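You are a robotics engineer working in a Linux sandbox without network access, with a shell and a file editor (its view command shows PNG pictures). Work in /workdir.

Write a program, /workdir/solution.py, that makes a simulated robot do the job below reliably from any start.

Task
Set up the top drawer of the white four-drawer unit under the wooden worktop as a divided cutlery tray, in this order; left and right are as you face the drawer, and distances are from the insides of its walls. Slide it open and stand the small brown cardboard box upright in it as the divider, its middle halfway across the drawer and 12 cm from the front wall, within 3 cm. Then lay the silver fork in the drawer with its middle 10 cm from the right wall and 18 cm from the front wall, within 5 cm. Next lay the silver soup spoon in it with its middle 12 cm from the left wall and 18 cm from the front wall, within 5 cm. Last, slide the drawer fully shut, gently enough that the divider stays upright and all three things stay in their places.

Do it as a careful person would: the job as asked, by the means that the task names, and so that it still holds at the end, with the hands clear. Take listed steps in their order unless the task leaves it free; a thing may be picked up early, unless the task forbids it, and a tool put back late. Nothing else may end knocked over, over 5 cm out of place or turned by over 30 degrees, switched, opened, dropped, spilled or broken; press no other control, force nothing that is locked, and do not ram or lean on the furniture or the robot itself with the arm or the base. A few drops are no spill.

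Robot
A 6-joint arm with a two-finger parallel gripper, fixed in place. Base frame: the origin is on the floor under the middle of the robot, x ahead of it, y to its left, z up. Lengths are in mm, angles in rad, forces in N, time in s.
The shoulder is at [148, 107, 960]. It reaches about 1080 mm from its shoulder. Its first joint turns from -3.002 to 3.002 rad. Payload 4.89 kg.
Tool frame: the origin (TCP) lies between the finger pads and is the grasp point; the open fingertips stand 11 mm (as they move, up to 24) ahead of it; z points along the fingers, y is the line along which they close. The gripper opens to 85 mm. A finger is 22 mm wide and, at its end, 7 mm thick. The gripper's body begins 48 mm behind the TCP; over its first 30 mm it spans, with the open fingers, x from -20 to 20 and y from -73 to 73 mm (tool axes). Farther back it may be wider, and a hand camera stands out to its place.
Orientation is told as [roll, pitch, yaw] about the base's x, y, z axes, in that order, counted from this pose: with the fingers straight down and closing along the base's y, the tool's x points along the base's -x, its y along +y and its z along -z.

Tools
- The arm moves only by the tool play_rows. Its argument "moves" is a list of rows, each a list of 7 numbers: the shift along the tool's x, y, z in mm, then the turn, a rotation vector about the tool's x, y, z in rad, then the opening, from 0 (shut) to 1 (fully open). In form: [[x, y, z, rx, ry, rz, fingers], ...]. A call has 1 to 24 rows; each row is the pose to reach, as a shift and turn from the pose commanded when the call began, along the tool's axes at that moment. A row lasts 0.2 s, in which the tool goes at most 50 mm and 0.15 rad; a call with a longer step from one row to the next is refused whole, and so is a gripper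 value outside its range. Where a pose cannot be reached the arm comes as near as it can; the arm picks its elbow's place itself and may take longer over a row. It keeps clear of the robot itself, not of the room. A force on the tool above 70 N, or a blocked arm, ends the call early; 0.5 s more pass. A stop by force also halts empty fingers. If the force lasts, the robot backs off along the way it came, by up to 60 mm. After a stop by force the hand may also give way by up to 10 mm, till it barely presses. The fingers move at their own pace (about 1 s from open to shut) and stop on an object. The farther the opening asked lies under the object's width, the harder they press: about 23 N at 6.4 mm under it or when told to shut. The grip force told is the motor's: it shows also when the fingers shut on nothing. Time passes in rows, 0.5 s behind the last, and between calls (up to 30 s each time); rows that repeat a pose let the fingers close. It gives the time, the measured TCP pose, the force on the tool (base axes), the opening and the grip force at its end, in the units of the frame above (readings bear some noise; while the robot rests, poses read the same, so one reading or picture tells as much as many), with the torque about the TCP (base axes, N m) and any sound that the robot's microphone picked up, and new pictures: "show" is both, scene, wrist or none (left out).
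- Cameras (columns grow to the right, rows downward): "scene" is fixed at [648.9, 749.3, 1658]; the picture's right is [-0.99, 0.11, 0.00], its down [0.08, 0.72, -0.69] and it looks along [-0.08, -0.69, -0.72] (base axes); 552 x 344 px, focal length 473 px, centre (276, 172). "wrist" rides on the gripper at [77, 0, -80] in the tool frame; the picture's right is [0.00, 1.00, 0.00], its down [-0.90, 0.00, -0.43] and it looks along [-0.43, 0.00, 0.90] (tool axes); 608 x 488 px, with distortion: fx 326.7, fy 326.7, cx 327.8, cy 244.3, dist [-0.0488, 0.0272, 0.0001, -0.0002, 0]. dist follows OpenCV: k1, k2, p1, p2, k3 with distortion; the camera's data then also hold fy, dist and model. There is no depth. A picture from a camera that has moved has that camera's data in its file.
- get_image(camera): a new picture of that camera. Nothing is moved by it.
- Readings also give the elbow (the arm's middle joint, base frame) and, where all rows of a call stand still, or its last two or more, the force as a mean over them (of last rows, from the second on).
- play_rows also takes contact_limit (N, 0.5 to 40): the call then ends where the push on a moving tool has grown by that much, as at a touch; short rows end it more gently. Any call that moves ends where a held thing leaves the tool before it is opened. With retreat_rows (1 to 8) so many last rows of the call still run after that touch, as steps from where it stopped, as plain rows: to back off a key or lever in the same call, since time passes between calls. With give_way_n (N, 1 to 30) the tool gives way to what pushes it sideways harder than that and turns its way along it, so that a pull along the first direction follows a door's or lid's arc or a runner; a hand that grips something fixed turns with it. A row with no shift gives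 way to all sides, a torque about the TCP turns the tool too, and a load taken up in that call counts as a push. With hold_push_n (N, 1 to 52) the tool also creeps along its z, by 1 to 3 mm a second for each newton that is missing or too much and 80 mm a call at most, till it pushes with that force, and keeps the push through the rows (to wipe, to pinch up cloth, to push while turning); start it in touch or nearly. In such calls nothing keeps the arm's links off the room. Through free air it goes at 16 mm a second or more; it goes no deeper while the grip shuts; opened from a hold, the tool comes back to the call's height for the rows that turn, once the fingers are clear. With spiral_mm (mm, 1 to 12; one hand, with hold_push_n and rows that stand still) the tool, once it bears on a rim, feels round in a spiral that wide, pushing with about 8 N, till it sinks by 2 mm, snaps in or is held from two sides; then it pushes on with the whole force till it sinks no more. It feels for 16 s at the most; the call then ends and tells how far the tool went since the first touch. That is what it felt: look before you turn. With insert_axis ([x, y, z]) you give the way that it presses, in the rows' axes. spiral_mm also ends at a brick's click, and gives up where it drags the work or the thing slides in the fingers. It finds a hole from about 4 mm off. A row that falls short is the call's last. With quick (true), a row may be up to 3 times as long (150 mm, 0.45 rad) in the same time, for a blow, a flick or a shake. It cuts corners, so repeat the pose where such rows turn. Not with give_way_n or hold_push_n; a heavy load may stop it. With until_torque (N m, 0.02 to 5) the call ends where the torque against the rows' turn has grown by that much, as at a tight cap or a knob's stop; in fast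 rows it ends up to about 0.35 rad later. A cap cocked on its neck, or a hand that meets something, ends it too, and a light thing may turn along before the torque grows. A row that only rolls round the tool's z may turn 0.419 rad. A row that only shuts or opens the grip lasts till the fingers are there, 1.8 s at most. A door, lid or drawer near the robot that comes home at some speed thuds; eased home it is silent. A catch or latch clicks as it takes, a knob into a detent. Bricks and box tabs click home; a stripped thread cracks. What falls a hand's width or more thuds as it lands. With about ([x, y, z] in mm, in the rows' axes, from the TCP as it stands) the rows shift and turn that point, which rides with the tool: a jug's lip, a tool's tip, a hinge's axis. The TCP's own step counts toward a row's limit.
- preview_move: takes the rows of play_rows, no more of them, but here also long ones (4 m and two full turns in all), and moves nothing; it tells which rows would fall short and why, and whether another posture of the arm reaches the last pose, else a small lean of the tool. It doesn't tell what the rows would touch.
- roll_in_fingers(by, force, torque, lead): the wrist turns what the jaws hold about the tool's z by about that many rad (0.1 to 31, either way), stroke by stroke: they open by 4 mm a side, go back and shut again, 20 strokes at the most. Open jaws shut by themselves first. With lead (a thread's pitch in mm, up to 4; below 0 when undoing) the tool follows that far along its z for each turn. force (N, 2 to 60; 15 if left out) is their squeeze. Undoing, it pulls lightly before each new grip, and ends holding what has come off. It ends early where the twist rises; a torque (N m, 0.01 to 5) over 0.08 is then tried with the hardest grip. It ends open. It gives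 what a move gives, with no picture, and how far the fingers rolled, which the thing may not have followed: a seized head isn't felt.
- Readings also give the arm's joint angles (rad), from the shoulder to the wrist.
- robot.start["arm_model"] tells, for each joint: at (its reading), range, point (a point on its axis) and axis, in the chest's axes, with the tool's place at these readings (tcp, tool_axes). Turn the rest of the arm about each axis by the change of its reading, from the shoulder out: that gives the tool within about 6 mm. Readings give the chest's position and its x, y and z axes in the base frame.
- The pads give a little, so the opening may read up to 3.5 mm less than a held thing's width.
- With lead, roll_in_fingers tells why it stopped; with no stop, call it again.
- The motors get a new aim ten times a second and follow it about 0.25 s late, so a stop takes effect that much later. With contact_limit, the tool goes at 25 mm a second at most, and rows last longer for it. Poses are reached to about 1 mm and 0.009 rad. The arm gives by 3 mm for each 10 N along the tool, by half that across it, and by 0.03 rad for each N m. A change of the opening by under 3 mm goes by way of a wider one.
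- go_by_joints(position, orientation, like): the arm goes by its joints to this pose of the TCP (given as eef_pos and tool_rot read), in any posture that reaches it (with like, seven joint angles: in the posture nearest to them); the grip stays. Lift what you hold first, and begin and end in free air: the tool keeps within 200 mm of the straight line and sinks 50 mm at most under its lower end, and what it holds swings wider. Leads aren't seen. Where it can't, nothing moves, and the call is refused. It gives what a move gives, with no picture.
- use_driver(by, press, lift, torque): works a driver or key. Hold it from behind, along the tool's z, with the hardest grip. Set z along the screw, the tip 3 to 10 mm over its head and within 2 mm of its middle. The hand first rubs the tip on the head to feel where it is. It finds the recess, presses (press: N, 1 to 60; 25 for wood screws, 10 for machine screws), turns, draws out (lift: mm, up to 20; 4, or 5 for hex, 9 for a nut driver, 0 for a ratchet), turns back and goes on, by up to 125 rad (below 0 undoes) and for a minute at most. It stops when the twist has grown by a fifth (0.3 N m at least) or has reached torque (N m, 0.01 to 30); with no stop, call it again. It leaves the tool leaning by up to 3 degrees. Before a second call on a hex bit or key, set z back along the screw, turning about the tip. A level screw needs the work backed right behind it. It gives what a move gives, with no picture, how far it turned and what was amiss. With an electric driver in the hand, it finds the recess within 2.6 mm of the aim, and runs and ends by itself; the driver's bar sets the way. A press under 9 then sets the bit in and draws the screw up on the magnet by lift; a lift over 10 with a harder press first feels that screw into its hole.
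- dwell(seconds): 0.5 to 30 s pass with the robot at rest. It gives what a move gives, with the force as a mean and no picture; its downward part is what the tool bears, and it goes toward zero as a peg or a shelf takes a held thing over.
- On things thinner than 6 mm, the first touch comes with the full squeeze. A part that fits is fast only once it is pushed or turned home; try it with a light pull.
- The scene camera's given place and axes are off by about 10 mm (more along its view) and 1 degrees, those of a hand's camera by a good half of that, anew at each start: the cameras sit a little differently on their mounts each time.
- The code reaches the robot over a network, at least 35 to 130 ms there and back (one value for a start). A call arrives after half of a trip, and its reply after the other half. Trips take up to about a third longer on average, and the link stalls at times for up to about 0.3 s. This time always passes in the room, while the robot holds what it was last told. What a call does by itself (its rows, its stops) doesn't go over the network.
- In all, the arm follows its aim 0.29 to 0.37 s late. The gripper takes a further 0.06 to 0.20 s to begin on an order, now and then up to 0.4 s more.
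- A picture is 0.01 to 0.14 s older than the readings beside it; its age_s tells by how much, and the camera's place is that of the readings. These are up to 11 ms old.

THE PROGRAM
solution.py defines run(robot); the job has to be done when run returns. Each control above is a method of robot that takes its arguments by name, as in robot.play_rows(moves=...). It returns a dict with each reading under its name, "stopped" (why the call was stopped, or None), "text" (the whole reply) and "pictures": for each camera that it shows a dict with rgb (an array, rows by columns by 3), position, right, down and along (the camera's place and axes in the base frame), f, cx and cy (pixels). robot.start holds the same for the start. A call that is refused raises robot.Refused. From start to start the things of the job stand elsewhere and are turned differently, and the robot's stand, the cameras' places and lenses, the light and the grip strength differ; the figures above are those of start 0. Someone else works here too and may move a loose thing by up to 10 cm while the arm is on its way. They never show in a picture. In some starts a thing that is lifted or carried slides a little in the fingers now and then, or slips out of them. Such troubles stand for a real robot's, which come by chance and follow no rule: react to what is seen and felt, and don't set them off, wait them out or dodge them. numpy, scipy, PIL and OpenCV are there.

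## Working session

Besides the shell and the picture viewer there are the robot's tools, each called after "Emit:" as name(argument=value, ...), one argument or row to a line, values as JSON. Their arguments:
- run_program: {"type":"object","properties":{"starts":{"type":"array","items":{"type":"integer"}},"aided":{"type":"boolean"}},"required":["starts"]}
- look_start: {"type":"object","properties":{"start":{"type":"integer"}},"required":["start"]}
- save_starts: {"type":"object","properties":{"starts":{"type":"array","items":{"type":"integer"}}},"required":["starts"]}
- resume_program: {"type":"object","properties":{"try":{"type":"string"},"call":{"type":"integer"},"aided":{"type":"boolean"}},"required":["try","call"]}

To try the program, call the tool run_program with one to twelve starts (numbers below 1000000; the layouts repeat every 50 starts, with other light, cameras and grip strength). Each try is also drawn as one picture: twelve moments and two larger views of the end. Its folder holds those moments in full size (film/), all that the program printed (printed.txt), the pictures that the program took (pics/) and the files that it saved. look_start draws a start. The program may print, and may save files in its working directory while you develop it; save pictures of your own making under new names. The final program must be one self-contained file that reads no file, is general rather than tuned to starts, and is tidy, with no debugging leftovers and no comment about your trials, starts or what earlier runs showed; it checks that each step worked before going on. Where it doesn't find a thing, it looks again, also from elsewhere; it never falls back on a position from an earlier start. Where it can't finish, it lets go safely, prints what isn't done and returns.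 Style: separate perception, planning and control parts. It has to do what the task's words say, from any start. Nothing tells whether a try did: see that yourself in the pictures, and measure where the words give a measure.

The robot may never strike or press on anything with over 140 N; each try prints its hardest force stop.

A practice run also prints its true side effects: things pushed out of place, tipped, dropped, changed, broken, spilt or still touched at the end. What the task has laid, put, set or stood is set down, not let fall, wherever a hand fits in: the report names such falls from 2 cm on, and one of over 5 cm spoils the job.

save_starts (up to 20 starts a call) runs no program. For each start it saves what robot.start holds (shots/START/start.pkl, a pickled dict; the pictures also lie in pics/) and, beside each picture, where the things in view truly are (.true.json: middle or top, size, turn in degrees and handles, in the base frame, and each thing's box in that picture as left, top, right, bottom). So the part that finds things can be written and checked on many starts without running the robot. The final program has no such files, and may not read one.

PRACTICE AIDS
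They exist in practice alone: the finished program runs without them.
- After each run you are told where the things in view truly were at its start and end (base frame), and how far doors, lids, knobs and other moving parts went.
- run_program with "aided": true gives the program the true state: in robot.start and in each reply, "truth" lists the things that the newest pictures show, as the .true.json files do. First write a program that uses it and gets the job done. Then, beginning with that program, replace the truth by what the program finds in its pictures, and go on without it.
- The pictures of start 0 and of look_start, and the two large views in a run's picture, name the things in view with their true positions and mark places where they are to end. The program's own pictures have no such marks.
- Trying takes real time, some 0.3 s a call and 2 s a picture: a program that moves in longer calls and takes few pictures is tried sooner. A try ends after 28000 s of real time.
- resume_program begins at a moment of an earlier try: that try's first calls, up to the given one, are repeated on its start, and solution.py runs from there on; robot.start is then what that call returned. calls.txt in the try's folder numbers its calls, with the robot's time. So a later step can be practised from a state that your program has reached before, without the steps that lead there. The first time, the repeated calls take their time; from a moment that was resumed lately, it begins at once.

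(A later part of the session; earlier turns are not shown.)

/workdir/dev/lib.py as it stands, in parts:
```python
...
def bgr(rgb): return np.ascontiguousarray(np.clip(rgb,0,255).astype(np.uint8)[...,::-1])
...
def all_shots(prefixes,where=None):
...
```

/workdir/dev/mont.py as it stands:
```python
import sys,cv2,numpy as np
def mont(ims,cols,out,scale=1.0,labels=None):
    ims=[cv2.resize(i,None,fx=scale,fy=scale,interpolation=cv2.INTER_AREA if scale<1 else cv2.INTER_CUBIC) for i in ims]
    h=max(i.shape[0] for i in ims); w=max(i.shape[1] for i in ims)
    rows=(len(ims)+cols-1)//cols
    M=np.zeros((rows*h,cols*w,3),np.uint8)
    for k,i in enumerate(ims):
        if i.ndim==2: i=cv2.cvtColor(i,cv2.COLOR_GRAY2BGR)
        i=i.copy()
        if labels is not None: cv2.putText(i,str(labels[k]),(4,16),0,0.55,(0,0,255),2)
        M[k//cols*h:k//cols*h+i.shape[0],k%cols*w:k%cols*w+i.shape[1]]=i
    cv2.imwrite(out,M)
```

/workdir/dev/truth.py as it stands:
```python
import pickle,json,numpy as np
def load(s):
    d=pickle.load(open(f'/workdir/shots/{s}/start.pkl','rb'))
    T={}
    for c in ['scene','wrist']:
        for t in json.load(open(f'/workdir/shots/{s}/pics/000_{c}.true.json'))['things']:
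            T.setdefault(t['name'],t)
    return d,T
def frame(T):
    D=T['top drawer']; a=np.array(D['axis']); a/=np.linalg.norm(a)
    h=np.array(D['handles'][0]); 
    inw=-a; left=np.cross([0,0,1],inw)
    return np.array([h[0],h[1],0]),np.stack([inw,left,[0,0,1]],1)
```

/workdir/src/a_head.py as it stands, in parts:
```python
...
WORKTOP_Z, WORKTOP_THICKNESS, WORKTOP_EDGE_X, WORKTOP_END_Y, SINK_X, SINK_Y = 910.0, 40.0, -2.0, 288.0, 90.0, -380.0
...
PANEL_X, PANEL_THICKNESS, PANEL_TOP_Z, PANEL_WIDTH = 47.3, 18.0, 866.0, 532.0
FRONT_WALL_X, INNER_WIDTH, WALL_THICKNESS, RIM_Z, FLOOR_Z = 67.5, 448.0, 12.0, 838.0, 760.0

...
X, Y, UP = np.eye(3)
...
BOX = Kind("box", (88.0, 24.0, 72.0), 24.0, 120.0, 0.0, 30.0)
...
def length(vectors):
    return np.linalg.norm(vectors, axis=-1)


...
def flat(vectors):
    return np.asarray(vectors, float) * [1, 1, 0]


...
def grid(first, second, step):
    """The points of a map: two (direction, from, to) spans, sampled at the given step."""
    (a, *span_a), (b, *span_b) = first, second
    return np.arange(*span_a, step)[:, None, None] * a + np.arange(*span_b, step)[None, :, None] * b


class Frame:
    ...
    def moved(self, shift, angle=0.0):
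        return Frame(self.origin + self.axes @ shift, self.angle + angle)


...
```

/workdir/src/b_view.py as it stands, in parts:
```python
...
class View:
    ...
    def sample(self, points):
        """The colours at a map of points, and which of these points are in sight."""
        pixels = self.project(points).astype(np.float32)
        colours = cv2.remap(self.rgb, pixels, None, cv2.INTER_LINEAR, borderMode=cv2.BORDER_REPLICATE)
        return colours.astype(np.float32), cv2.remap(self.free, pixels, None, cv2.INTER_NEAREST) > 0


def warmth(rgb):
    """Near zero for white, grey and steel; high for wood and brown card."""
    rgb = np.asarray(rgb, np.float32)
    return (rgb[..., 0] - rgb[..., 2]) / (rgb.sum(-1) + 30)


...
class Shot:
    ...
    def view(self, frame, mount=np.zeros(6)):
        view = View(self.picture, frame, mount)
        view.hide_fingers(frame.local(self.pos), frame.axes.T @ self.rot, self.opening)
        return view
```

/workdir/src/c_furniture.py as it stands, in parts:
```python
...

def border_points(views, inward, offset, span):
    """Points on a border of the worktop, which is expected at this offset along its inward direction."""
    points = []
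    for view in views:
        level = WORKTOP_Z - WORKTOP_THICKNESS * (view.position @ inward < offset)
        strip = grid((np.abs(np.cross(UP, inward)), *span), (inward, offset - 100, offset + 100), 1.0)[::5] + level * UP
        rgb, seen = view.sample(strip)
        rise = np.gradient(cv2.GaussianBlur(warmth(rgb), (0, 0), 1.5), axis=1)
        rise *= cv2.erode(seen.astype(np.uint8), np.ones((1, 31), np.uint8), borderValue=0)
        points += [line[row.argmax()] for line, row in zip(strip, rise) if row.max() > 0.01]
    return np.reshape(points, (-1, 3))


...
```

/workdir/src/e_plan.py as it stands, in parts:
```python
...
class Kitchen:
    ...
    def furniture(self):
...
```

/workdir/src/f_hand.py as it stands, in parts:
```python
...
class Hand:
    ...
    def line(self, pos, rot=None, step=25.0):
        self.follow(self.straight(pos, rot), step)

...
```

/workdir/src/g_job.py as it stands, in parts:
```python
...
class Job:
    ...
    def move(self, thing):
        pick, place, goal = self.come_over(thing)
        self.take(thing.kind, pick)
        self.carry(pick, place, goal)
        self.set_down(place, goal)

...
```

View /workdir/view/a.png

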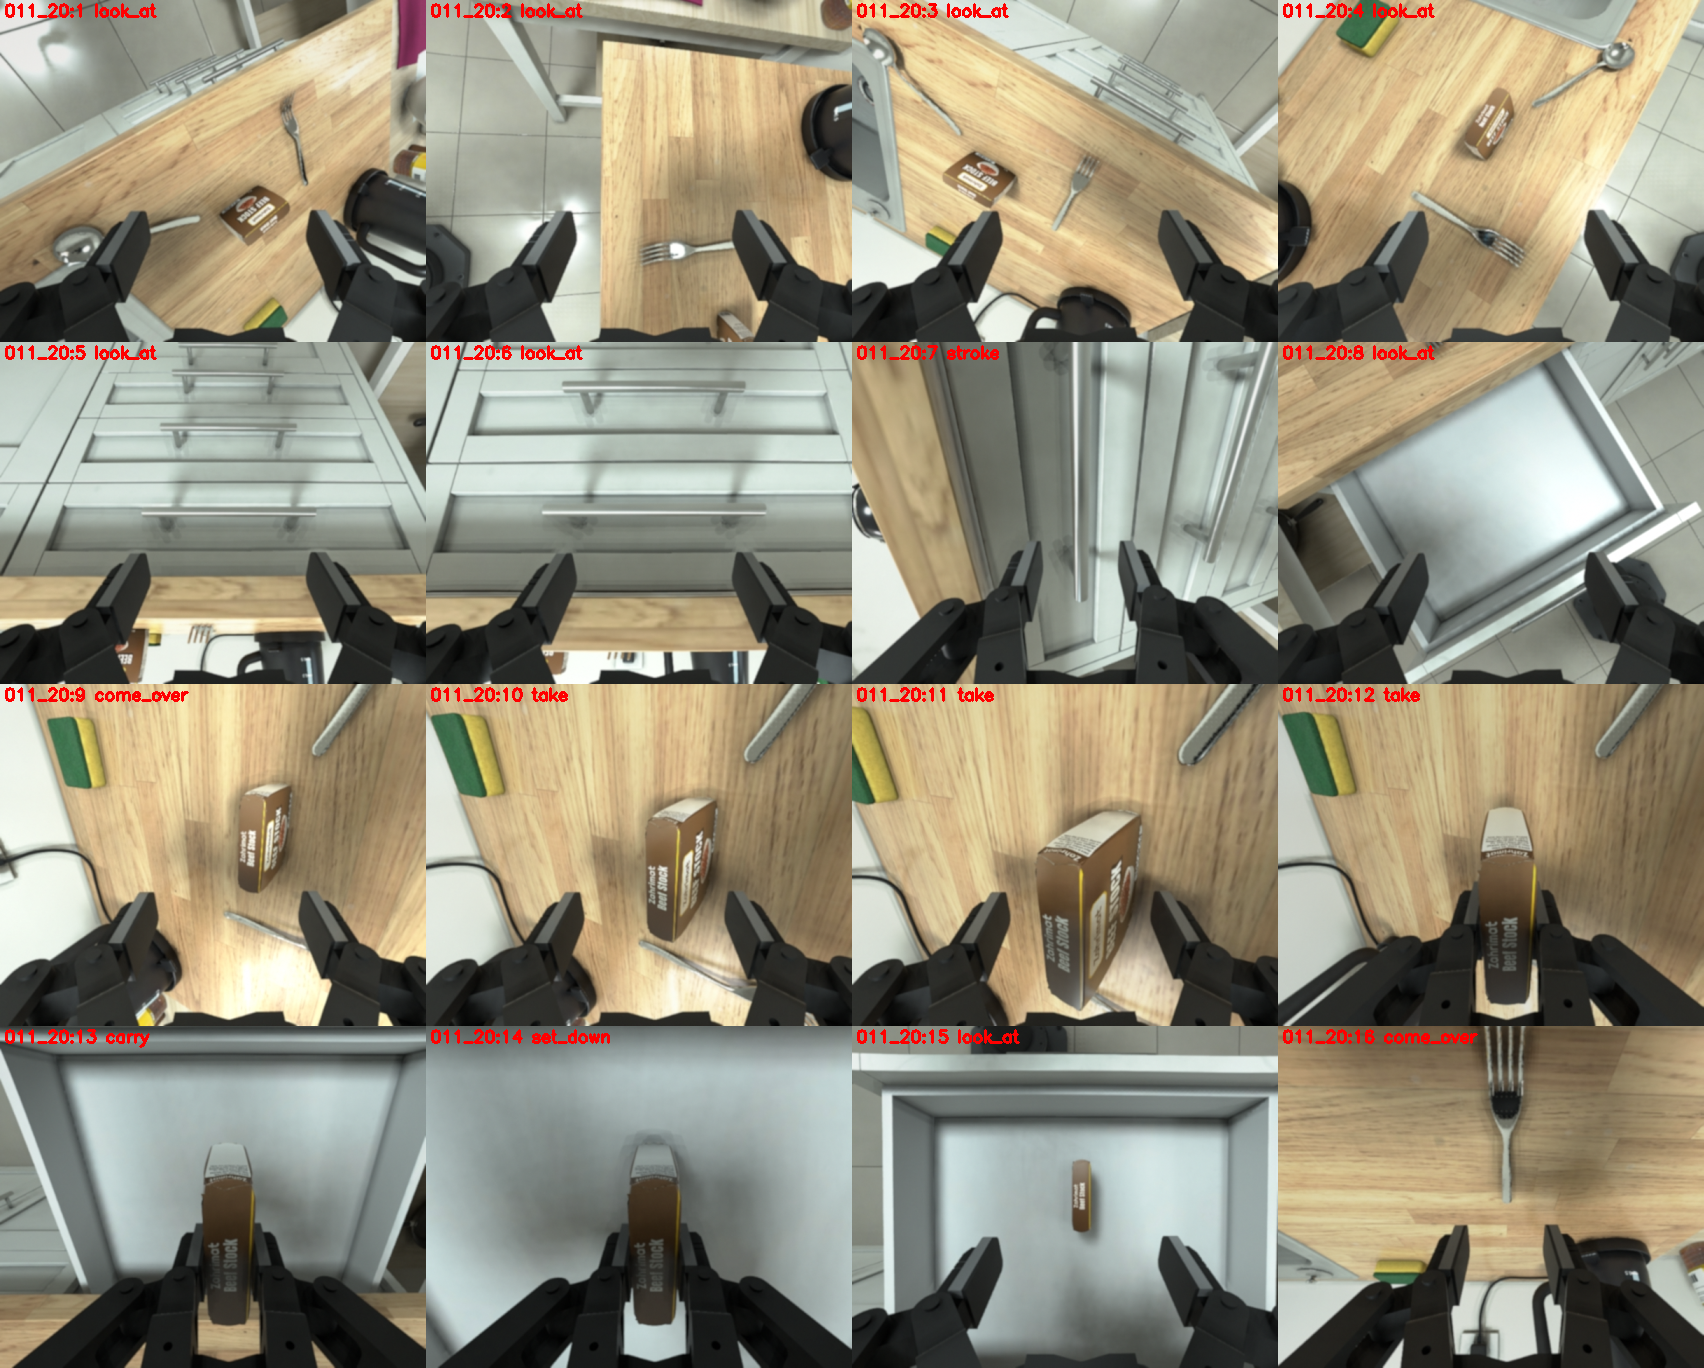

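```bash
cd /workdir/dev && cat > v2.py <<'E'
from lib import *
S=[r for r in all_shots(('010','011'),['open_drawer>look_at'])]
A=[];B=[];la=[];lb=[]
import collections
cnt=collections.Counter()
for r in S:
    cnt[r['run']]+=1; k=cnt[r['run']]
    if k==1:
        rgb,seen=r['view'].sample(grid((UP,620,900),(Y,-330,330),1.0)+X*38.3); m=bgr(rgb*seen[...,None])[::-1,::-1]
        rgb,seen=r['view'].sample(grid((UP,760,830),(Y,-330,330),1.0)); m=np.r_[m,bgr(rgb*seen[...,None])[::-1,::-1]]
        A.append(m); la.append(r['id'])
    if k==3:
        rgb,seen=r['view'].sample(grid((X,-420,60),(Y,-300,300),1.0)+UP*838); B.append(bgr(rgb*seen[...,None])[::-1,::-1]); lb.append(r['id'])
mont(A,4,'../view/a.png',0.7,la); mont(B,4,'../view/b.png',0.7,lb)
E
python v2.py
```

```text
(no output)
```

View /workdir/view/a.png

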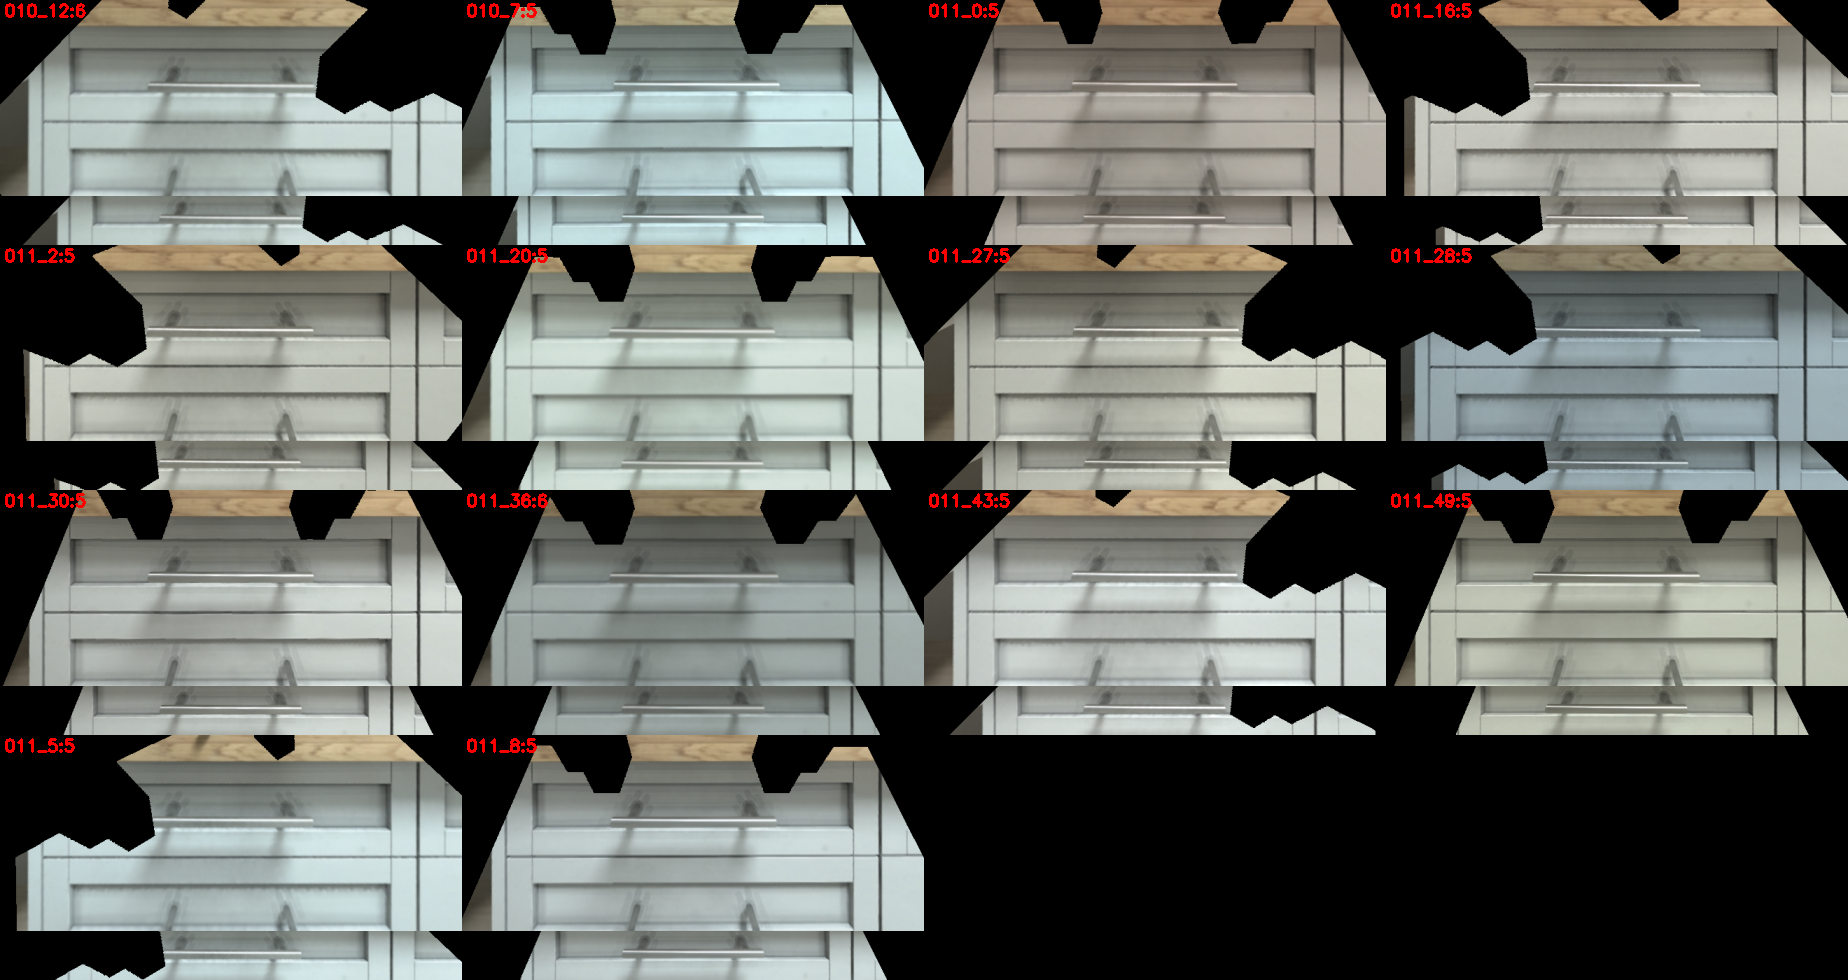

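View /workdir/view/b.png

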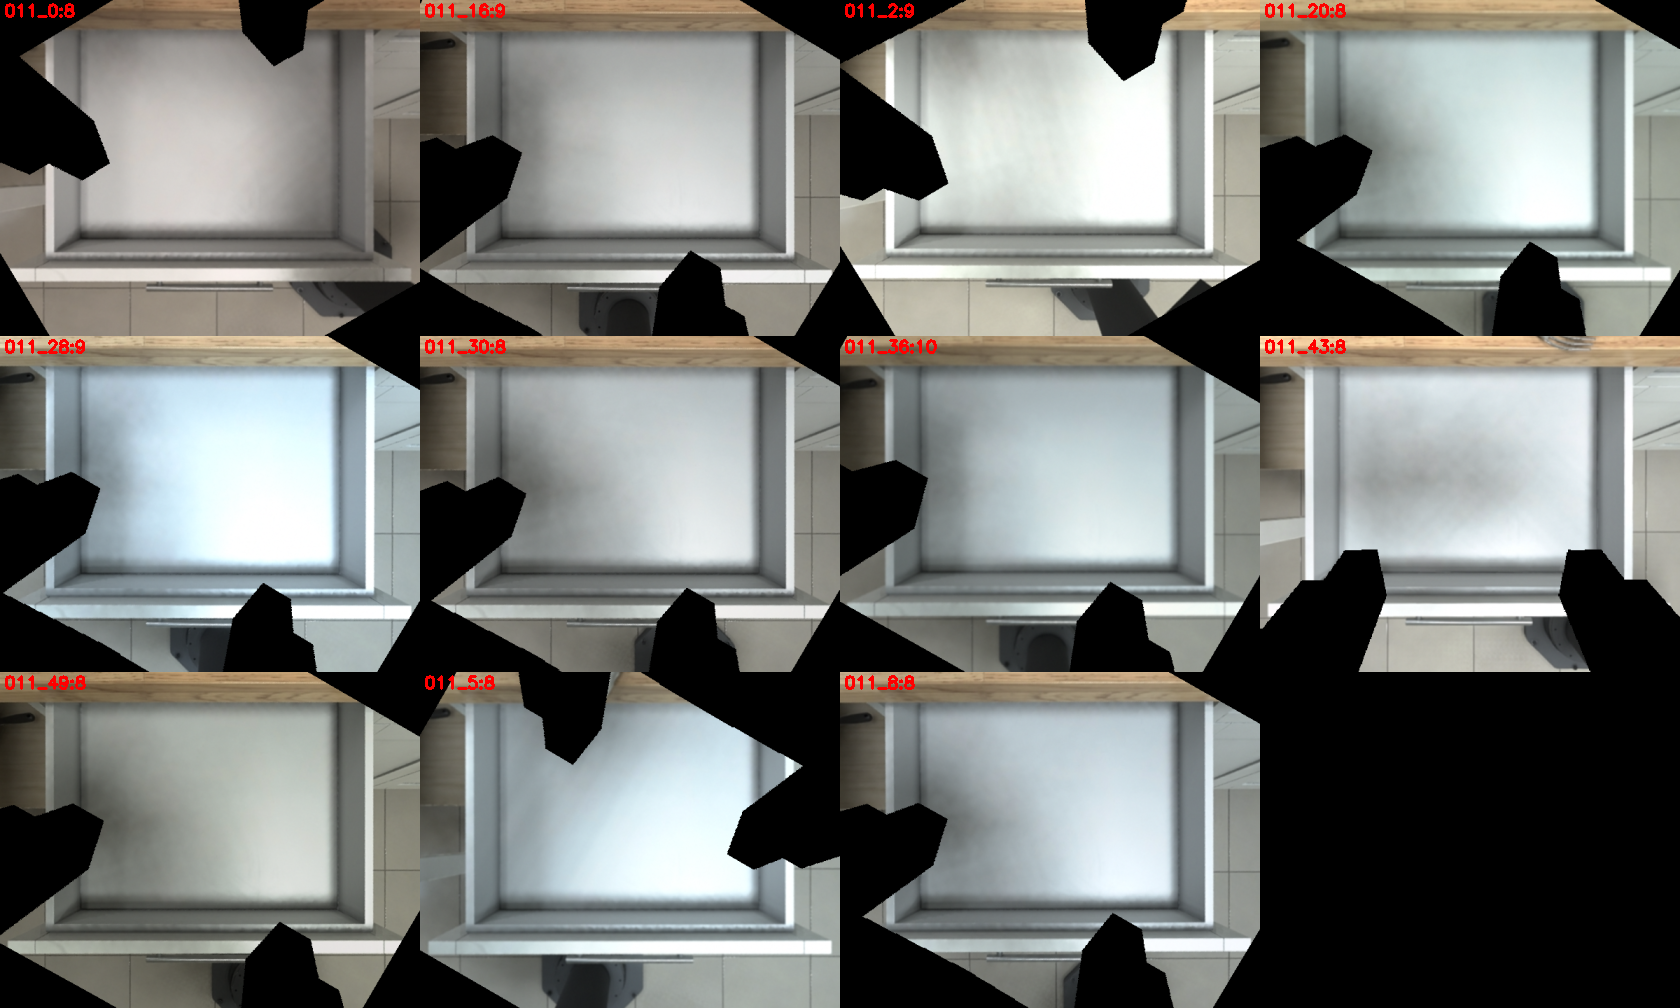

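```bash
cd /workdir/dev && cat > v3.py <<'E'
from lib import *
import collections, warnings; warnings.simplefilter('ignore')
import matplotlib; matplotlib.use('Agg'); import matplotlib.pyplot as plt
S=[r for r in all_shots(('010','011'),['open_drawer>look_at'])]
cnt=collections.Counter()
fig,ax=plt.subplots(5,1,figsize=(16,12))
def prof(v,pts):
    rgb,seen=v.sample(pts); L=np.where(seen,np.log(rgb.mean(-1)+10),np.nan); return np.nanmedian(L,0)
for r in S:
    cnt[r['run']]+=1; k=cnt[r['run']]; v=r['view']
    if k==1:
        p=prof(v,grid((UP,620,850),(Y,-330,330),1.0)+X*38.3); ax[0].plot(np.arange(-330,330),p-np.nanmedian(p),lw=.6)
        p=prof(v,grid((Y,-100,100),(UP,740,850),1.0)); ax[1].plot(np.arange(740,850),p-np.nanmedian(p),lw=.6)
    if k==3:
        P=r['pulled']
        p=prof(v,grid((X,70-P,-20),(Y,-330,330),1.0)+UP*838); ax[2].plot(np.arange(-330,330),p-np.nanmedian(p),lw=.6)
        p=prof(v,grid((Y,-220,220),(X,-30,130),1.0)+UP*866-P*X); ax[3].plot(np.arange(-30,130),p-np.nanmedian(p),lw=.6)
        p=prof(v,grid((Y,-220,220),(X,-30,130),1.0)+UP*838-P*X); ax[4].plot(np.arange(-30,130),p-np.nanmedian(p),lw=.6)
for a in ax: a.grid(); a.locator_params(axis='x',nbins=34)
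plt.tight_layout(); plt.savefig('../view/a.png',dpi=100)
E
python v3.py
```

```text
Traceback (most recent call last):
  File "/workdir/dev/v3.py", line 3, in <module>
    import matplotlib; matplotlib.use('Agg'); import matplotlib.pyplot as plt
    ^^^^^^^^^^^^^^^^^
ModuleNotFoundError: No module named 'matplotlib'
```

View /workdir/view/a.png

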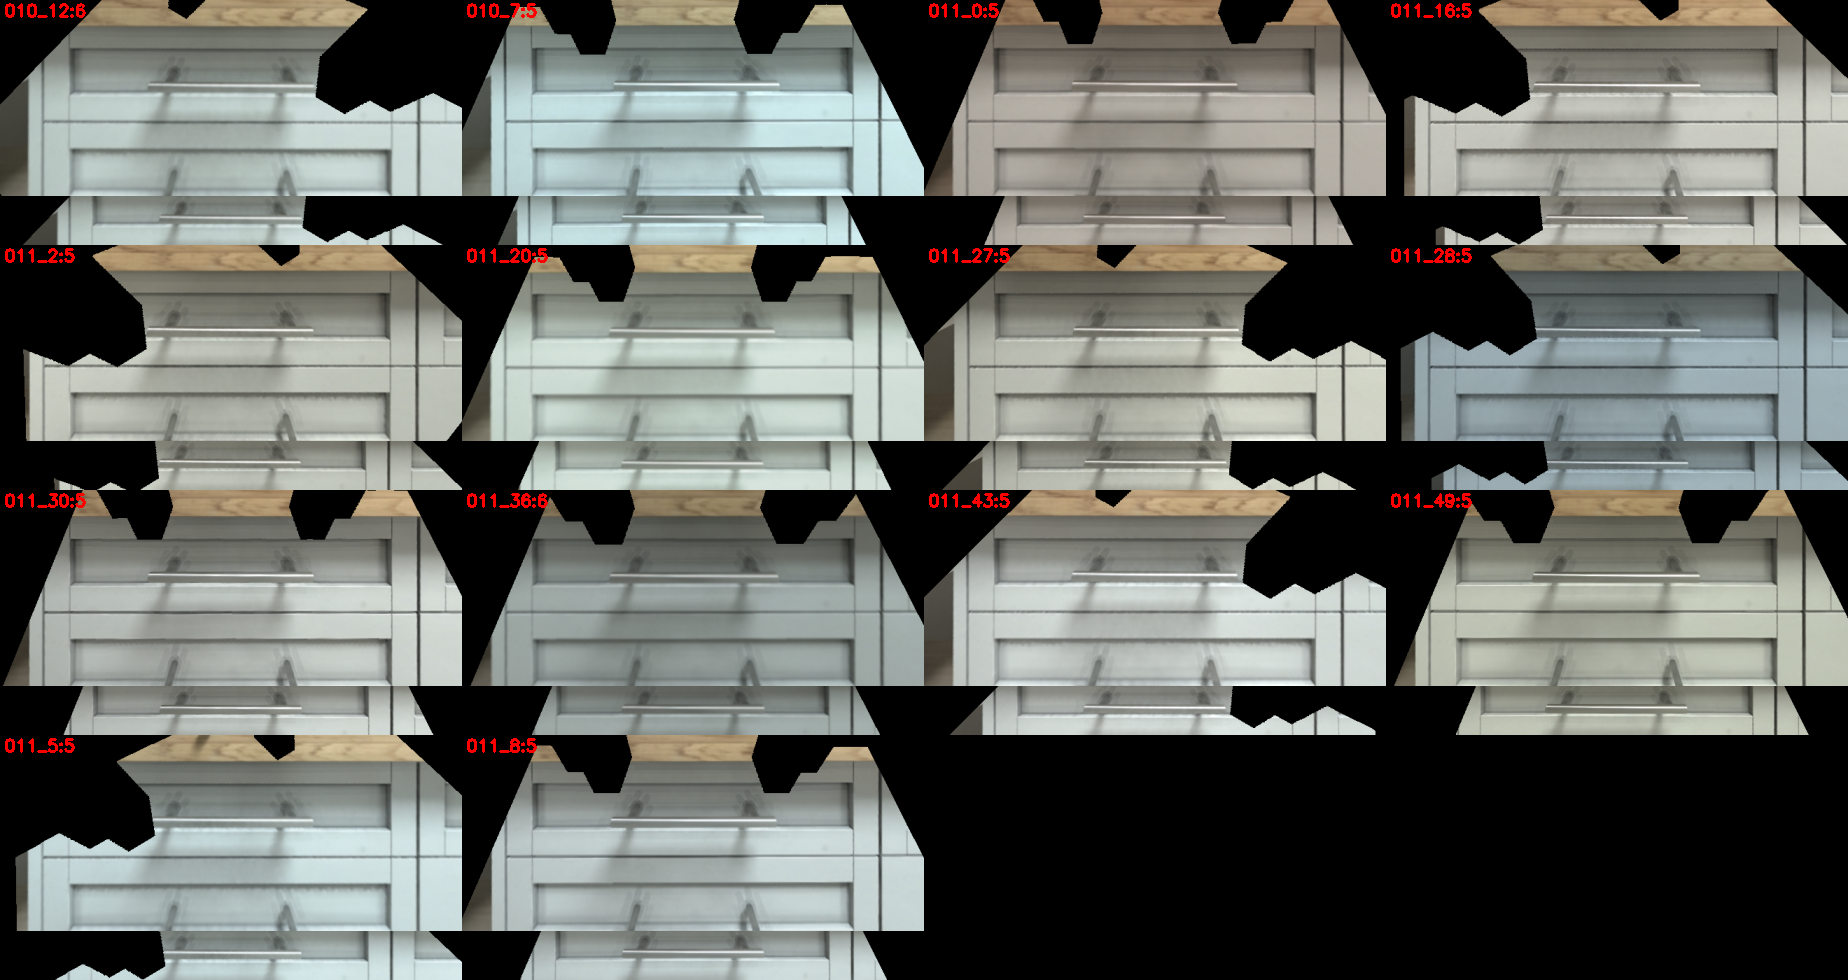

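```bash
cd /workdir/dev && cat >> mont.py <<'E'
def plot(curves,x0,x1,y0,y1,tick,W=1600,H=230):
    im=np.full((H,W,3),255,np.uint8); rs=np.random.RandomState(0)
    for t in np.arange(np.ceil(x0/tick)*tick,x1,tick):
        u=int((t-x0)/(x1-x0)*W); cv2.line(im,(u,0),(u,H),(220,220,220)); cv2.putText(im,f'{t:.0f}',(u,H-4),0,0.4,(0,0,0))
    for x,y in curves:
        ok=np.isfinite(y); p=np.c_[(x[ok]-x0)/(x1-x0)*W,H-(y[ok]-y0)/(y1-y0)*H].astype(np.int32)
        cv2.polylines(im,[p],False,[int(c) for c in rs.randint(0,200,3)],1)
    return im
E
cat > v3.py <<'E'
from lib import *
from mont import plot
import collections, warnings; warnings.simplefilter('ignore')
S=[r for r in all_shots(('010','011'),['open_drawer>look_at'])]
cnt=collections.Counter(); C=[[] for _ in range(5)]
def prof(i,x,v,pts):
    rgb,seen=v.sample(pts); L=np.where(seen,np.log(rgb.mean(-1)+10),np.nan); p=np.nanmedian(L,0); C[i].append((x,p-np.nanmedian(p)))
for r in S:
    cnt[r['run']]+=1; k=cnt[r['run']]; v=r['view']
    if k==1:
        prof(0,np.arange(-330,330),v,grid((UP,620,850),(Y,-330,330),1.0)+X*38.3)
        prof(1,np.arange(740,850),v,grid((Y,-100,100),(UP,740,850),1.0))
    if k==3:
        P=r['pulled']
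        prof(2,np.arange(-330,330),v,grid((X,70-P,-20),(Y,-330,330),1.0)+UP*838)
        prof(3,np.arange(-30,130),v,grid((Y,-220,220),(X,-30,130),1.0)+UP*866-P*X)
        prof(4,np.arange(-30,130),v,grid((Y,-220,220),(X,-30,130),1.0)+UP*838-P*X)
cv2.imwrite('../view/a.png',np.concatenate([plot(c,c[0][0][0],c[0][0][-1],-.8,.6,t) for c,t in zip(C,(20,5,20,5,5))]))
E
python v3.py
```

```text
(no output)
```

View /workdir/view/a.png

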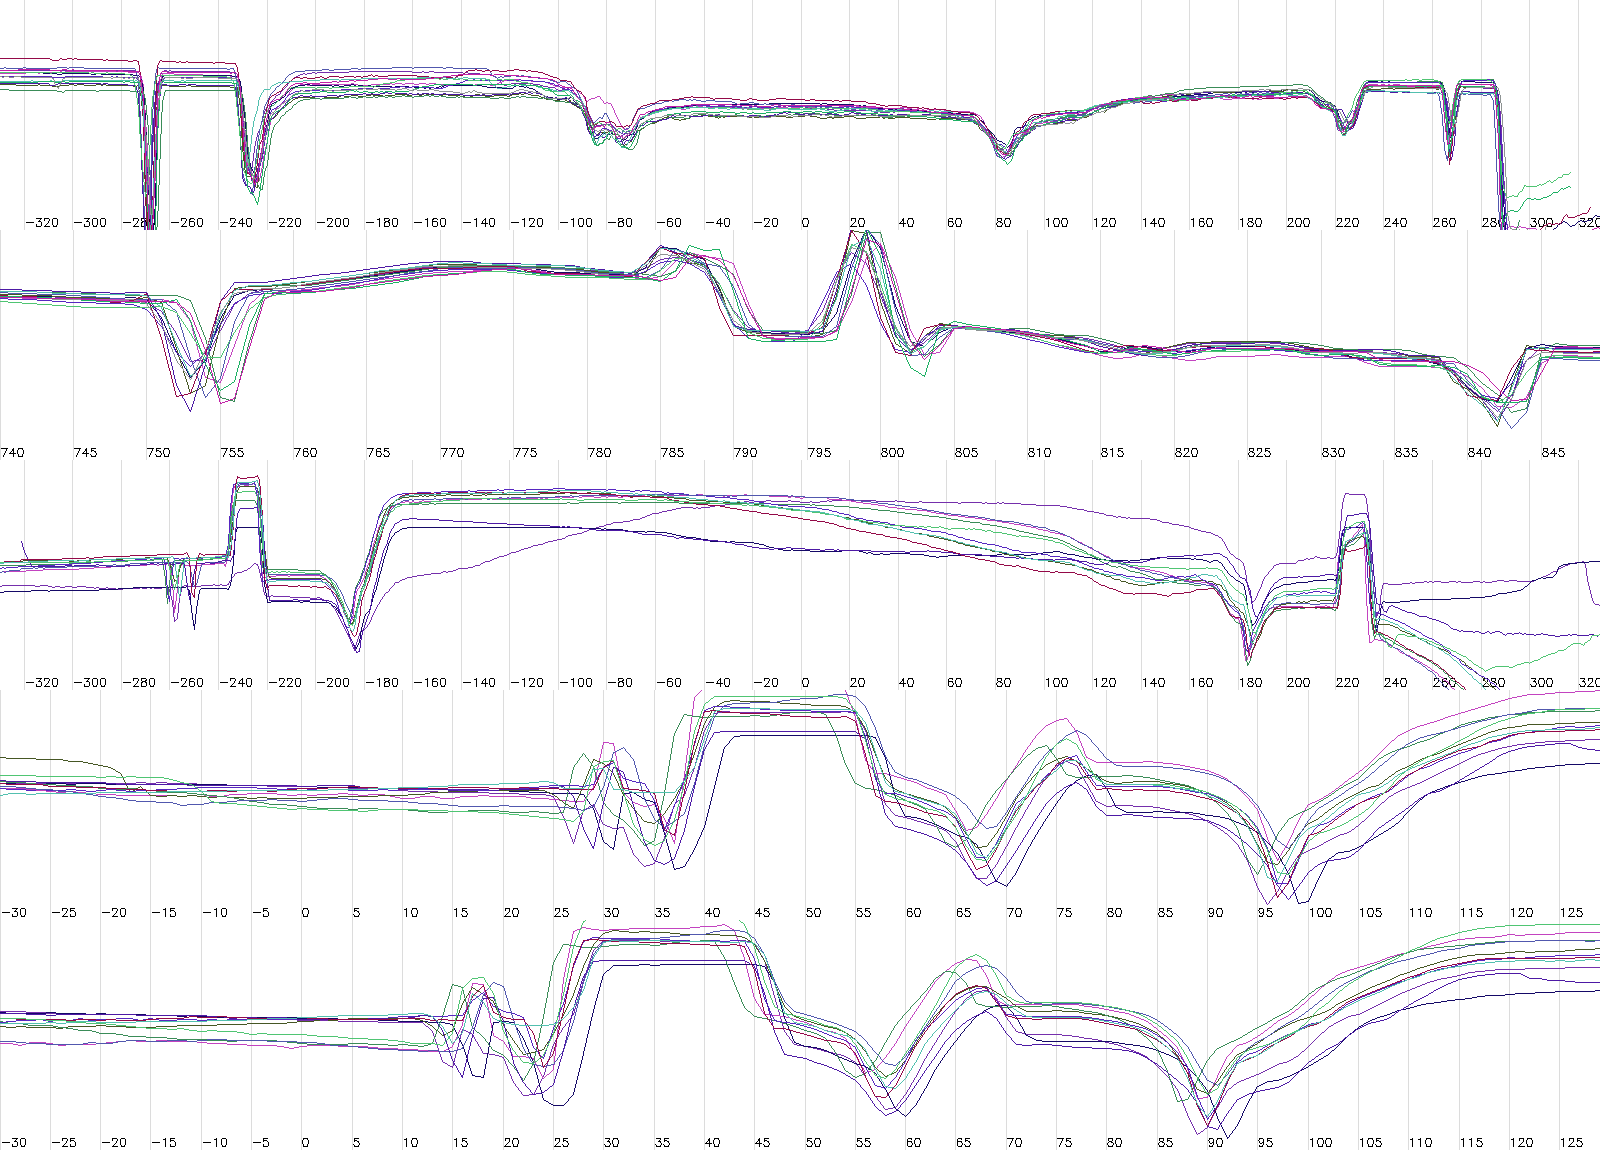

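```bash
cd /workdir && python - <<'E'
s=open('src/c_furniture.py').read()
i=s.index('def border_points')
s=s[:i]+'''def edge_points(view):
    """Points on the worktop's front edge, where the picture turns warm."""
    level = WORKTOP_Z - WORKTOP_THICKNESS * (view.position[0] < WORKTOP_EDGE_X)
    strip = grid((Y, -450, 220), (X, -100, 100), 1.0)[::5] + level * UP
    rgb, seen = view.sample(strip)
    rise = np.gradient(cv2.GaussianBlur(warmth(rgb), (0, 0), 1.5), axis=1)
    rise *= cv2.erode(seen.astype(np.uint8), np.ones((1, 31), np.uint8), borderValue=0)
    return strip[np.arange(len(strip)), rise.argmax(1)][rise.max(1) > 0.01]


def square_to_edge(views, frame):
    """The frame turned and shifted onto the line that most points of the worktop's front edge lie on, or None."""
    x, y, _ = np.concatenate([edge_points(view) for view in views]).T
    slopes, offsets = np.arange(-0.08, 0.08, 0.003), np.arange(-150, 150, 3.0)
    counts = np.array([np.histogram(x - slope * y, offsets)[0] for slope in slopes])
    row, cell = np.unravel_index(counts.argmax(), counts.shape)
    slope, offset = slopes[row], offsets[cell] + 1.5
    for band in (5, 4, 3):
        near = np.abs(x - offset - slope * y) < band
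        if near.sum() < 20:
            return None
        slope, offset = np.polyfit(y[near], x[near], 1)
    return frame.moved((offset - WORKTOP_EDGE_X) * X, -np.arctan(slope))


def stripe_shift(view, lines, across, width, sign):
    """How far beside these lines their bright (sign 1) or dark (sign -1) stripes are seen, or None."""
    shifts, flank, contrasts = np.arange(-100, 101), int(width / 2 + 3), []
    for start, end in lines:
        rgb, seen = view.sample(np.linspace(start, end, 60)[:, None] + np.outer(shifts, across))
        light = np.ma.median(np.ma.array(sign * np.log(rgb.mean(-1) + 10), mask=~seen), axis=0).filled(np.nan)
        steps = [np.roll(light, side * (flank - 4)) - np.roll(light, side * flank) for side in (1, -1)]
        contrasts.append(np.nan_to_num(np.minimum(*steps))[flank:-flank])
    contrast = np.sqrt(np.prod(np.maximum(contrasts, 0), axis=0) ** (2 / len(lines)))
    if contrast.max() < 0.1:
        return None
    return shifts[flank:-flank][contrast.argmax()]


def find_drawer_front(view):
    """How far to the left the shut drawer's middle is, from the seams beside its front, or None."""
    seams = [([PANEL_X - PANEL_THICKNESS / 2, y, 620], [PANEL_X - PANEL_THICKNESS / 2, y, PANEL_TOP_Z - 16])
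             for y in (PANEL_WIDTH / 2 + 2, -PANEL_WIDTH / 2 - 2)]
    return stripe_shift(view, seams, Y, 3, -1)


def measure_pull(view, pulled):
    """How far the drawer is pulled out, from its front panel's top edge and the rims of its sides, or None."""
    rims = [([FRONT_WALL_X - pulled, y, RIM_Z], [WORKTOP_EDGE_X - 20, y, RIM_Z])
            for y in np.array([1, -1]) * (INNER_WIDTH + WALL_THICKNESS) / 2]
    edge = [[PANEL_X - pulled, y, PANEL_TOP_Z] for y in (INNER_WIDTH / 2, -INNER_WIDTH / 2)]
    aside, inward = stripe_shift(view, rims, Y, WALL_THICKNESS, 1), stripe_shift(view, [edge], X, PANEL_THICKNESS, 1)
    return None if aside is None or inward is None or abs(aside) > 8 else pulled - inward


'''
open('src/c_furniture.py','w').write(s)
s=open('src/a_head.py').read()
s=s.replace('67.5, 448.0, 12.0, 838.0','67.5, 446.0, 12.0, 837.0')
open('src/a_head.py','w').write(s)
E
cd dev && cat > t7.py <<'E'
from lib import *
import collections
S=[r for r in all_shots(('010','011'),['open_drawer>look_at','check_tray'])]
cnt=collections.Counter()
for r in S:
    cnt[r['run']]+=1; k=cnt[r['run']]; v=r['view']
    if r['pulled']==0:
        print(r['id'],'front',[(lambda d: None if d is None else int(d+dy))(find_drawer_front(r['shot'].view(r['f'].moved(dy*Y),r['mount']))) for dy in (0,-70,-40,40,70)])
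    else:
        print(r['id'],'pull',round(r['pulled']),[(lambda d: None if d is None else round(d-r['pulled']))(measure_pull(v,r['pulled']+d)) for d in (0,-60,60)])
E
python t7.py
```

```text
010_12:6 front [0, 0, 0, 0, 0]
010_12:8 pull 372 [0, 0, 0]
010_12:44 pull 372 [None, None, None]
010_12:45 pull 372 [None, None, None]
010_12:46 pull 372 [None, None, None]
010_7:5 front [0, 0, 0, 0, 0]
010_7:8 pull 368 [-3, -3, -3]
010_7:30 pull 368 [None, None, None]
010_7:31 pull 368 [None, None, None]
010_7:32 pull 368 [None, None, None]
011_0:5 front [0, 0, 0, 0, 0]
011_0:6 front [None, None, None, None, None]
011_0:8 pull 371 [0, 0, 0]
011_0:30 pull 371 [-1, -1, -1]
011_0:31 pull 371 [None, None, None]
011_0:32 pull 371 [None, None, None]
011_16:5 front [0, 0, 0, 0, 0]
011_16:6 front [None, None, None, None, None]
011_16:9 pull 370 [1, 1, 1]
011_16:31 pull 370 [None, None, None]
011_16:32 pull 370 [None, None, None]
011_16:33 pull 370 [None, None, None]
011_2:5 front [0, 0, 0, 0, 0]
011_2:6 front [None, None, None, None, None]
011_2:9 pull 367 [-2, -2, -2]
011_2:31 pull 367 [None, None, None]
011_2:32 pull 367 [None, None, None]
011_2:33 pull 367 [None, None, None]
011_20:5 front [0, 0, 0, 0, 0]
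011_20:6 front [None, None, None, None, None]
011_20:8 pull 370 [0, 0, 0]
011_20:47 pull 370 [None, None, None]
011_20:48 pull 370 [None, None, None]
011_20:49 pull 370 [None, None, None]
011_27:5 front [-2, -2, -2, -2, -2]
011_27:6 front [None, None, None, None, None]
011_28:5 front [-1, -1, -1, -1, -1]
011_28:6 front [None, None, None, None, None]
011_28:9 pull 368 [2, 2, 2]
011_28:31 pull 368 [None, None, 3]
011_28:32 pull 368 [None, None, None]
011_28:33 pull 368 [None, None, None]
011_30:5 front [-1, -1, -1, -1, -1]
011_30:6 front [None, None, None, None, None]
011_30:8 pull 370 [0, 0, 0]
011_30:46 pull 370 [-2, -2, -2]
011_30:47 pull 370 [None, None, None]
011_30:48 pull 370 [None, None, None]
011_36:6 front [-2, -2, -2, -2, -2]
011_36:7 front [None, None, None, None, None]
011_36:10 pull 368 [-1, -1, -1]
011_43:5 front [0, 0, 0, 0, 0]
011_43:6 front [None, None, None, None, None]
011_43:8 pull 368 [0, 0, 0]
011_43:34 pull 368 [None, None, None]
011_43:35 pull 368 [None, None, None]
011_43:36 pull 368 [None, None, None]
011_49:5 front [0, 0, 0, 0, 0]
011_49:6 front [None, None, None, None, None]
011_49:8 pull 369 [0, 0, 0]
011_49:48 pull 369 [None, None, None]
011_49:49 pull 369 [None, None, None]
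011_49:50 pull 369 [None, None, None]
011_5:5 front [1, 1, 1, 1, 1]
011_5:6 front [None, None, None, None, None]
011_5:8 pull 370 [0, 0, 0]
011_5:42 pull 370 [0, 0, 0]
011_5:43 pull 370 [None, None, None]
011_5:44 pull 370 [None, None, None]
011_8:5 front [-1, -1, -1, -1, -1]
011_8:6 front [None, None, None, None, None]
011_8:8 pull 369 [-1, -1, -1]
011_8:30 pull 369 [-7, -7, -7]
011_8:31 pull 369 [None, None, None]
011_8:32 pull 369 [None, None, None]
```

```bash
cd /workdir/dev && cat > t8.py <<'E'
from lib import *
S=[r for r in all_shots(('010','011'),['survey','come_over','search'])]
im=np.full((2,600,800,3),255,np.uint8)
def feats(rgb):
    L=np.log(rgb+10); return np.stack([L.mean(-1),L[...,0]-L[...,1],L[...,1]-L[...,2]],-1)
def dots(k,F,col,n):
    F=F[np.random.permutation(len(F))[:n]]
    for j,(a,sc) in enumerate(((1,500),(2,500))):
        u=np.clip(((F[:,a]+.3)*sc*.8).astype(int),0,399)+400*j; v=np.clip(((.8-F[:,0])*200).astype(int),0,599); im[k,v,u]=col
for r in S:
    v=r['view']
    for k,(lev,pts) in enumerate(((910,grid((X,10,400),(Y,-370,0),3.0)+910*UP),(760,grid((X,-280,-60),(Y,-190,190),3.0)+760*UP))):
        th={kk:t for kk,t in r['things'].items() if abs(t.centre[2]-lev)<60 and r['tilt'][kk]<20}
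        if not th: continue
        rgb,seen=v.sample(pts)
        if seen.sum()<2000: continue
        for t in th.values(): seen&=length(flat(pts-t.centre))>110
        if seen.sum()<500: continue
        F=feats(rgb[seen]); med=np.median(F,0); dots(k,F-med,(0,180,0),150)
        for kk,t in th.items():
            if kk is BOX:
                p=t.centre+grid((t.axes[:,0],-38,38),(t.axes[:,1],-8,8),2.0)+36*UP; col=(0,0,255)
            else:
                p=flat(t.centre)+grid((t.axes[:,0],-80,20),(t.axes[:,1],-1,2),1.0)+(lev+7)*UP; col=(255,0,0)
            rgb,seen=v.sample(p); dots(k,feats(rgb[seen])-med,col,80)
for k in (0,1):
    for j in (0,1):
        for t in np.arange(-.3,.7,.1): u=int((t+.3)*400)+400*j; cv2.line(im[k],(u,0),(u,600),(200,200,200)); cv2.putText(im[k],f'{t:.1f}',(u,595),0,.4,(0,0,0))
    for t in np.arange(-2,.8,.4): v=int((.8-t)*200); cv2.line(im[k],(0,v),(800,v),(200,200,200)); cv2.putText(im[k],f'{t:.1f}',(0,v),0,.4,(0,0,0))
cv2.imwrite('../view/a.png',np.concatenate(im,1))
E
python t8.py
```

```text
(no output)
```

View /workdir/view/a.png

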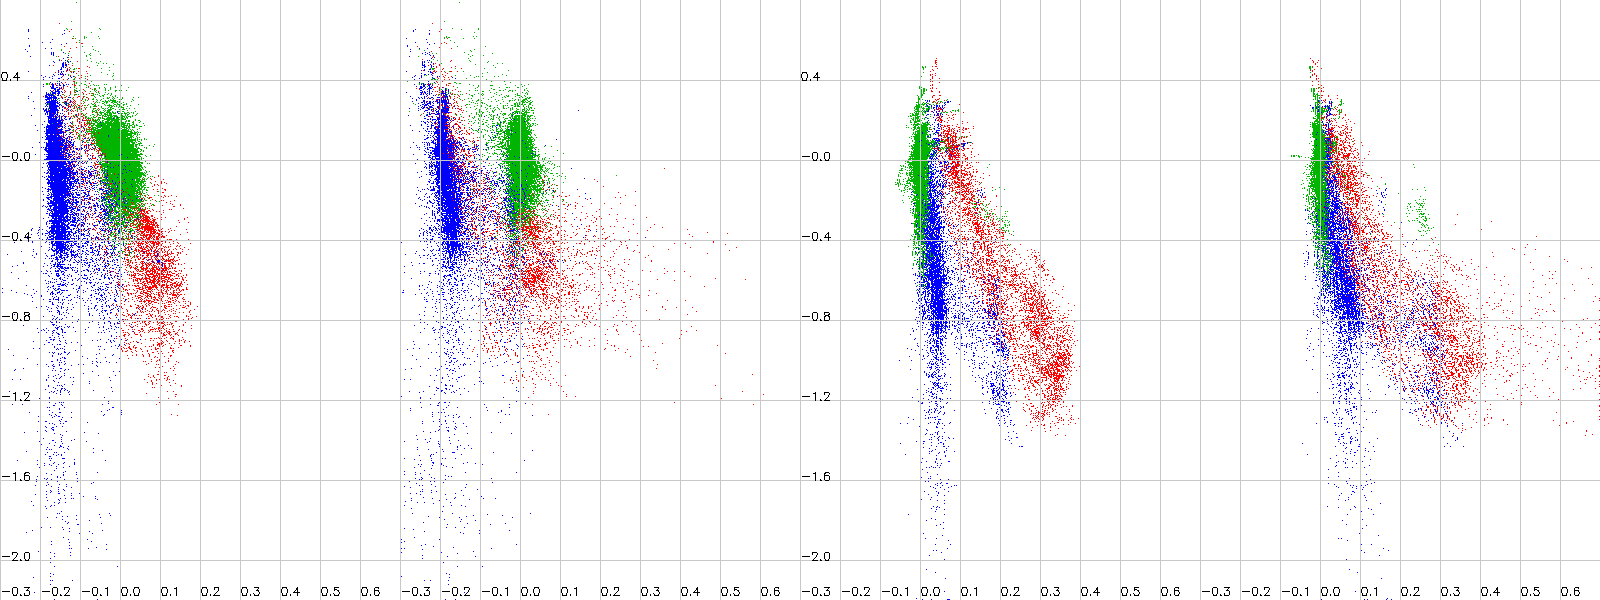

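```bash
cd /workdir && cat > src/d_things.py <<'E'
# ----------------------------------------------------------------------------------------------------------------
# Perception: things
# ----------------------------------------------------------------------------------------------------------------

def ramp(values, low, high):
    return np.clip((values - low) / (high - low), 0, 1)


def in_plain_sight(view, points, pulled):
    """Which points of the worktop's level or the drawer floor's level are on that surface and not hidden by furniture."""
    def crossing(height):
        share = (height - points[..., 2:]) / (view.position[2] - points[..., 2:])
        return np.moveaxis(points + (view.position - points) * share, -1, 0)[:2]

    x, y = points[..., 0], points[..., 1]
    if points[..., 2].min() > PANEL_TOP_Z:
        return (x > WORKTOP_EDGE_X + 3) & (x < 500) & (y < WORKTOP_END_Y - 5) & ((x < SINK_X) | (y > SINK_Y))
    good = (crossing(WORKTOP_Z)[0] < WORKTOP_EDGE_X - 3) & (crossing(WORKTOP_Z - WORKTOP_THICKNESS)[0] < WORKTOP_EDGE_X - 3)
    good &= crossing(PANEL_TOP_Z)[0] > PANEL_X + PANEL_THICKNESS - pulled
    for (x, y), margin in ((x, y), 14), (crossing(RIM_Z), 3):
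        good &= (x > FRONT_WALL_X + margin - pulled) & (np.abs(y) < INNER_WIDTH / 2 - margin)
    return good


def median_of(values, usable, size):
    """The median of the usable cells round each cell of a map, for values between -2 and 2."""
    either_way = np.indices(usable.shape).sum(0) % 2 * 255
    coded = np.where(usable, np.clip(values * 64 + 128, 0, 255).round(), either_way).astype(np.uint8)
    return cv2.medianBlur(coded, size) / 64 - 2


class Chart:
    STEP = 2.0

    def __init__(self, view, level, pulled):
        self.eye, self.level, on_wood = view.position, level, level == WORKTOP_Z
        self.points = grid((X, -450, 620), (Y, -620, 400), self.STEP) + level * UP
        rgb, self.seen = view.sample(self.points)
        self.rgb = rgb
        self.ground = self.seen & in_plain_sight(view, self.points, pulled)
        if self.ground.sum() < 500:
            self.odd = self.card = 0.0 * self.ground
            return
        colour = np.log(rgb + 10)
        red, green, blue = np.moveaxis(colour - np.median(colour[self.ground], 0), -1, 0)
        light, warm, reddish = (red + green + blue) / 3, red - blue, red - green
        shade, tinge = (values - median_of(values, self.ground, size) for values, size in ((light, 41), (warm, 61)))
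        if on_wood:
            self.card = np.minimum(ramp(reddish, -0.02, 0.04), ramp(reddish * 2 - light, 0.35, 0.6))
            self.odd = np.maximum(ramp(-tinge, 0.07, 0.22), ramp(-shade, 0.3, 0.6))
        else:
            self.card = ramp(reddish, 0.06, 0.16)
            self.odd = np.maximum(ramp(np.abs(shade), 0.07, 0.25), ramp(tinge, 0.05, 0.15))
E
cd dev && cat > v4.py <<'E'
from lib import *
S=[r for r in all_shots(('010','011'),sys.argv[1].split(','))]
lev=float(sys.argv[2]); ims=[];lab=[]
S=[r for r in S if any(abs(t.centre[2]-lev)<60 for t in r['things'].values()) and (lev>900 or r['pulled']>0)]
np.random.seed(int(sys.argv[3])); 
for i in sorted(np.random.permutation(len(S))[:12]):
    r=S[i]; c=Chart(r['view'],lev,r['pulled'])
    sl=(slice(190,440),slice(60,370)) if lev>900 else (slice(50,300),slice(155,465))
    a=bgr(c.rgb*c.seen[...,None]); b=np.stack([c.odd*255,c.odd*(1-c.card)*255,np.maximum(c.odd,c.card)*255],-1)*c.seen[...,None]
    b[...,0]*=1-c.card; b[~c.ground]=b[~c.ground]*.4+[60,0,0]
    ims.append(np.concatenate([a[sl][::-1,::-1],b.astype(np.uint8)[sl][::-1,::-1]],1)); lab.append(r['id'])
mont(ims,3,'../view/a.png',1.0,lab)
E
python v4.py survey,come_over,search 910 0
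```

```text
(no output)
```

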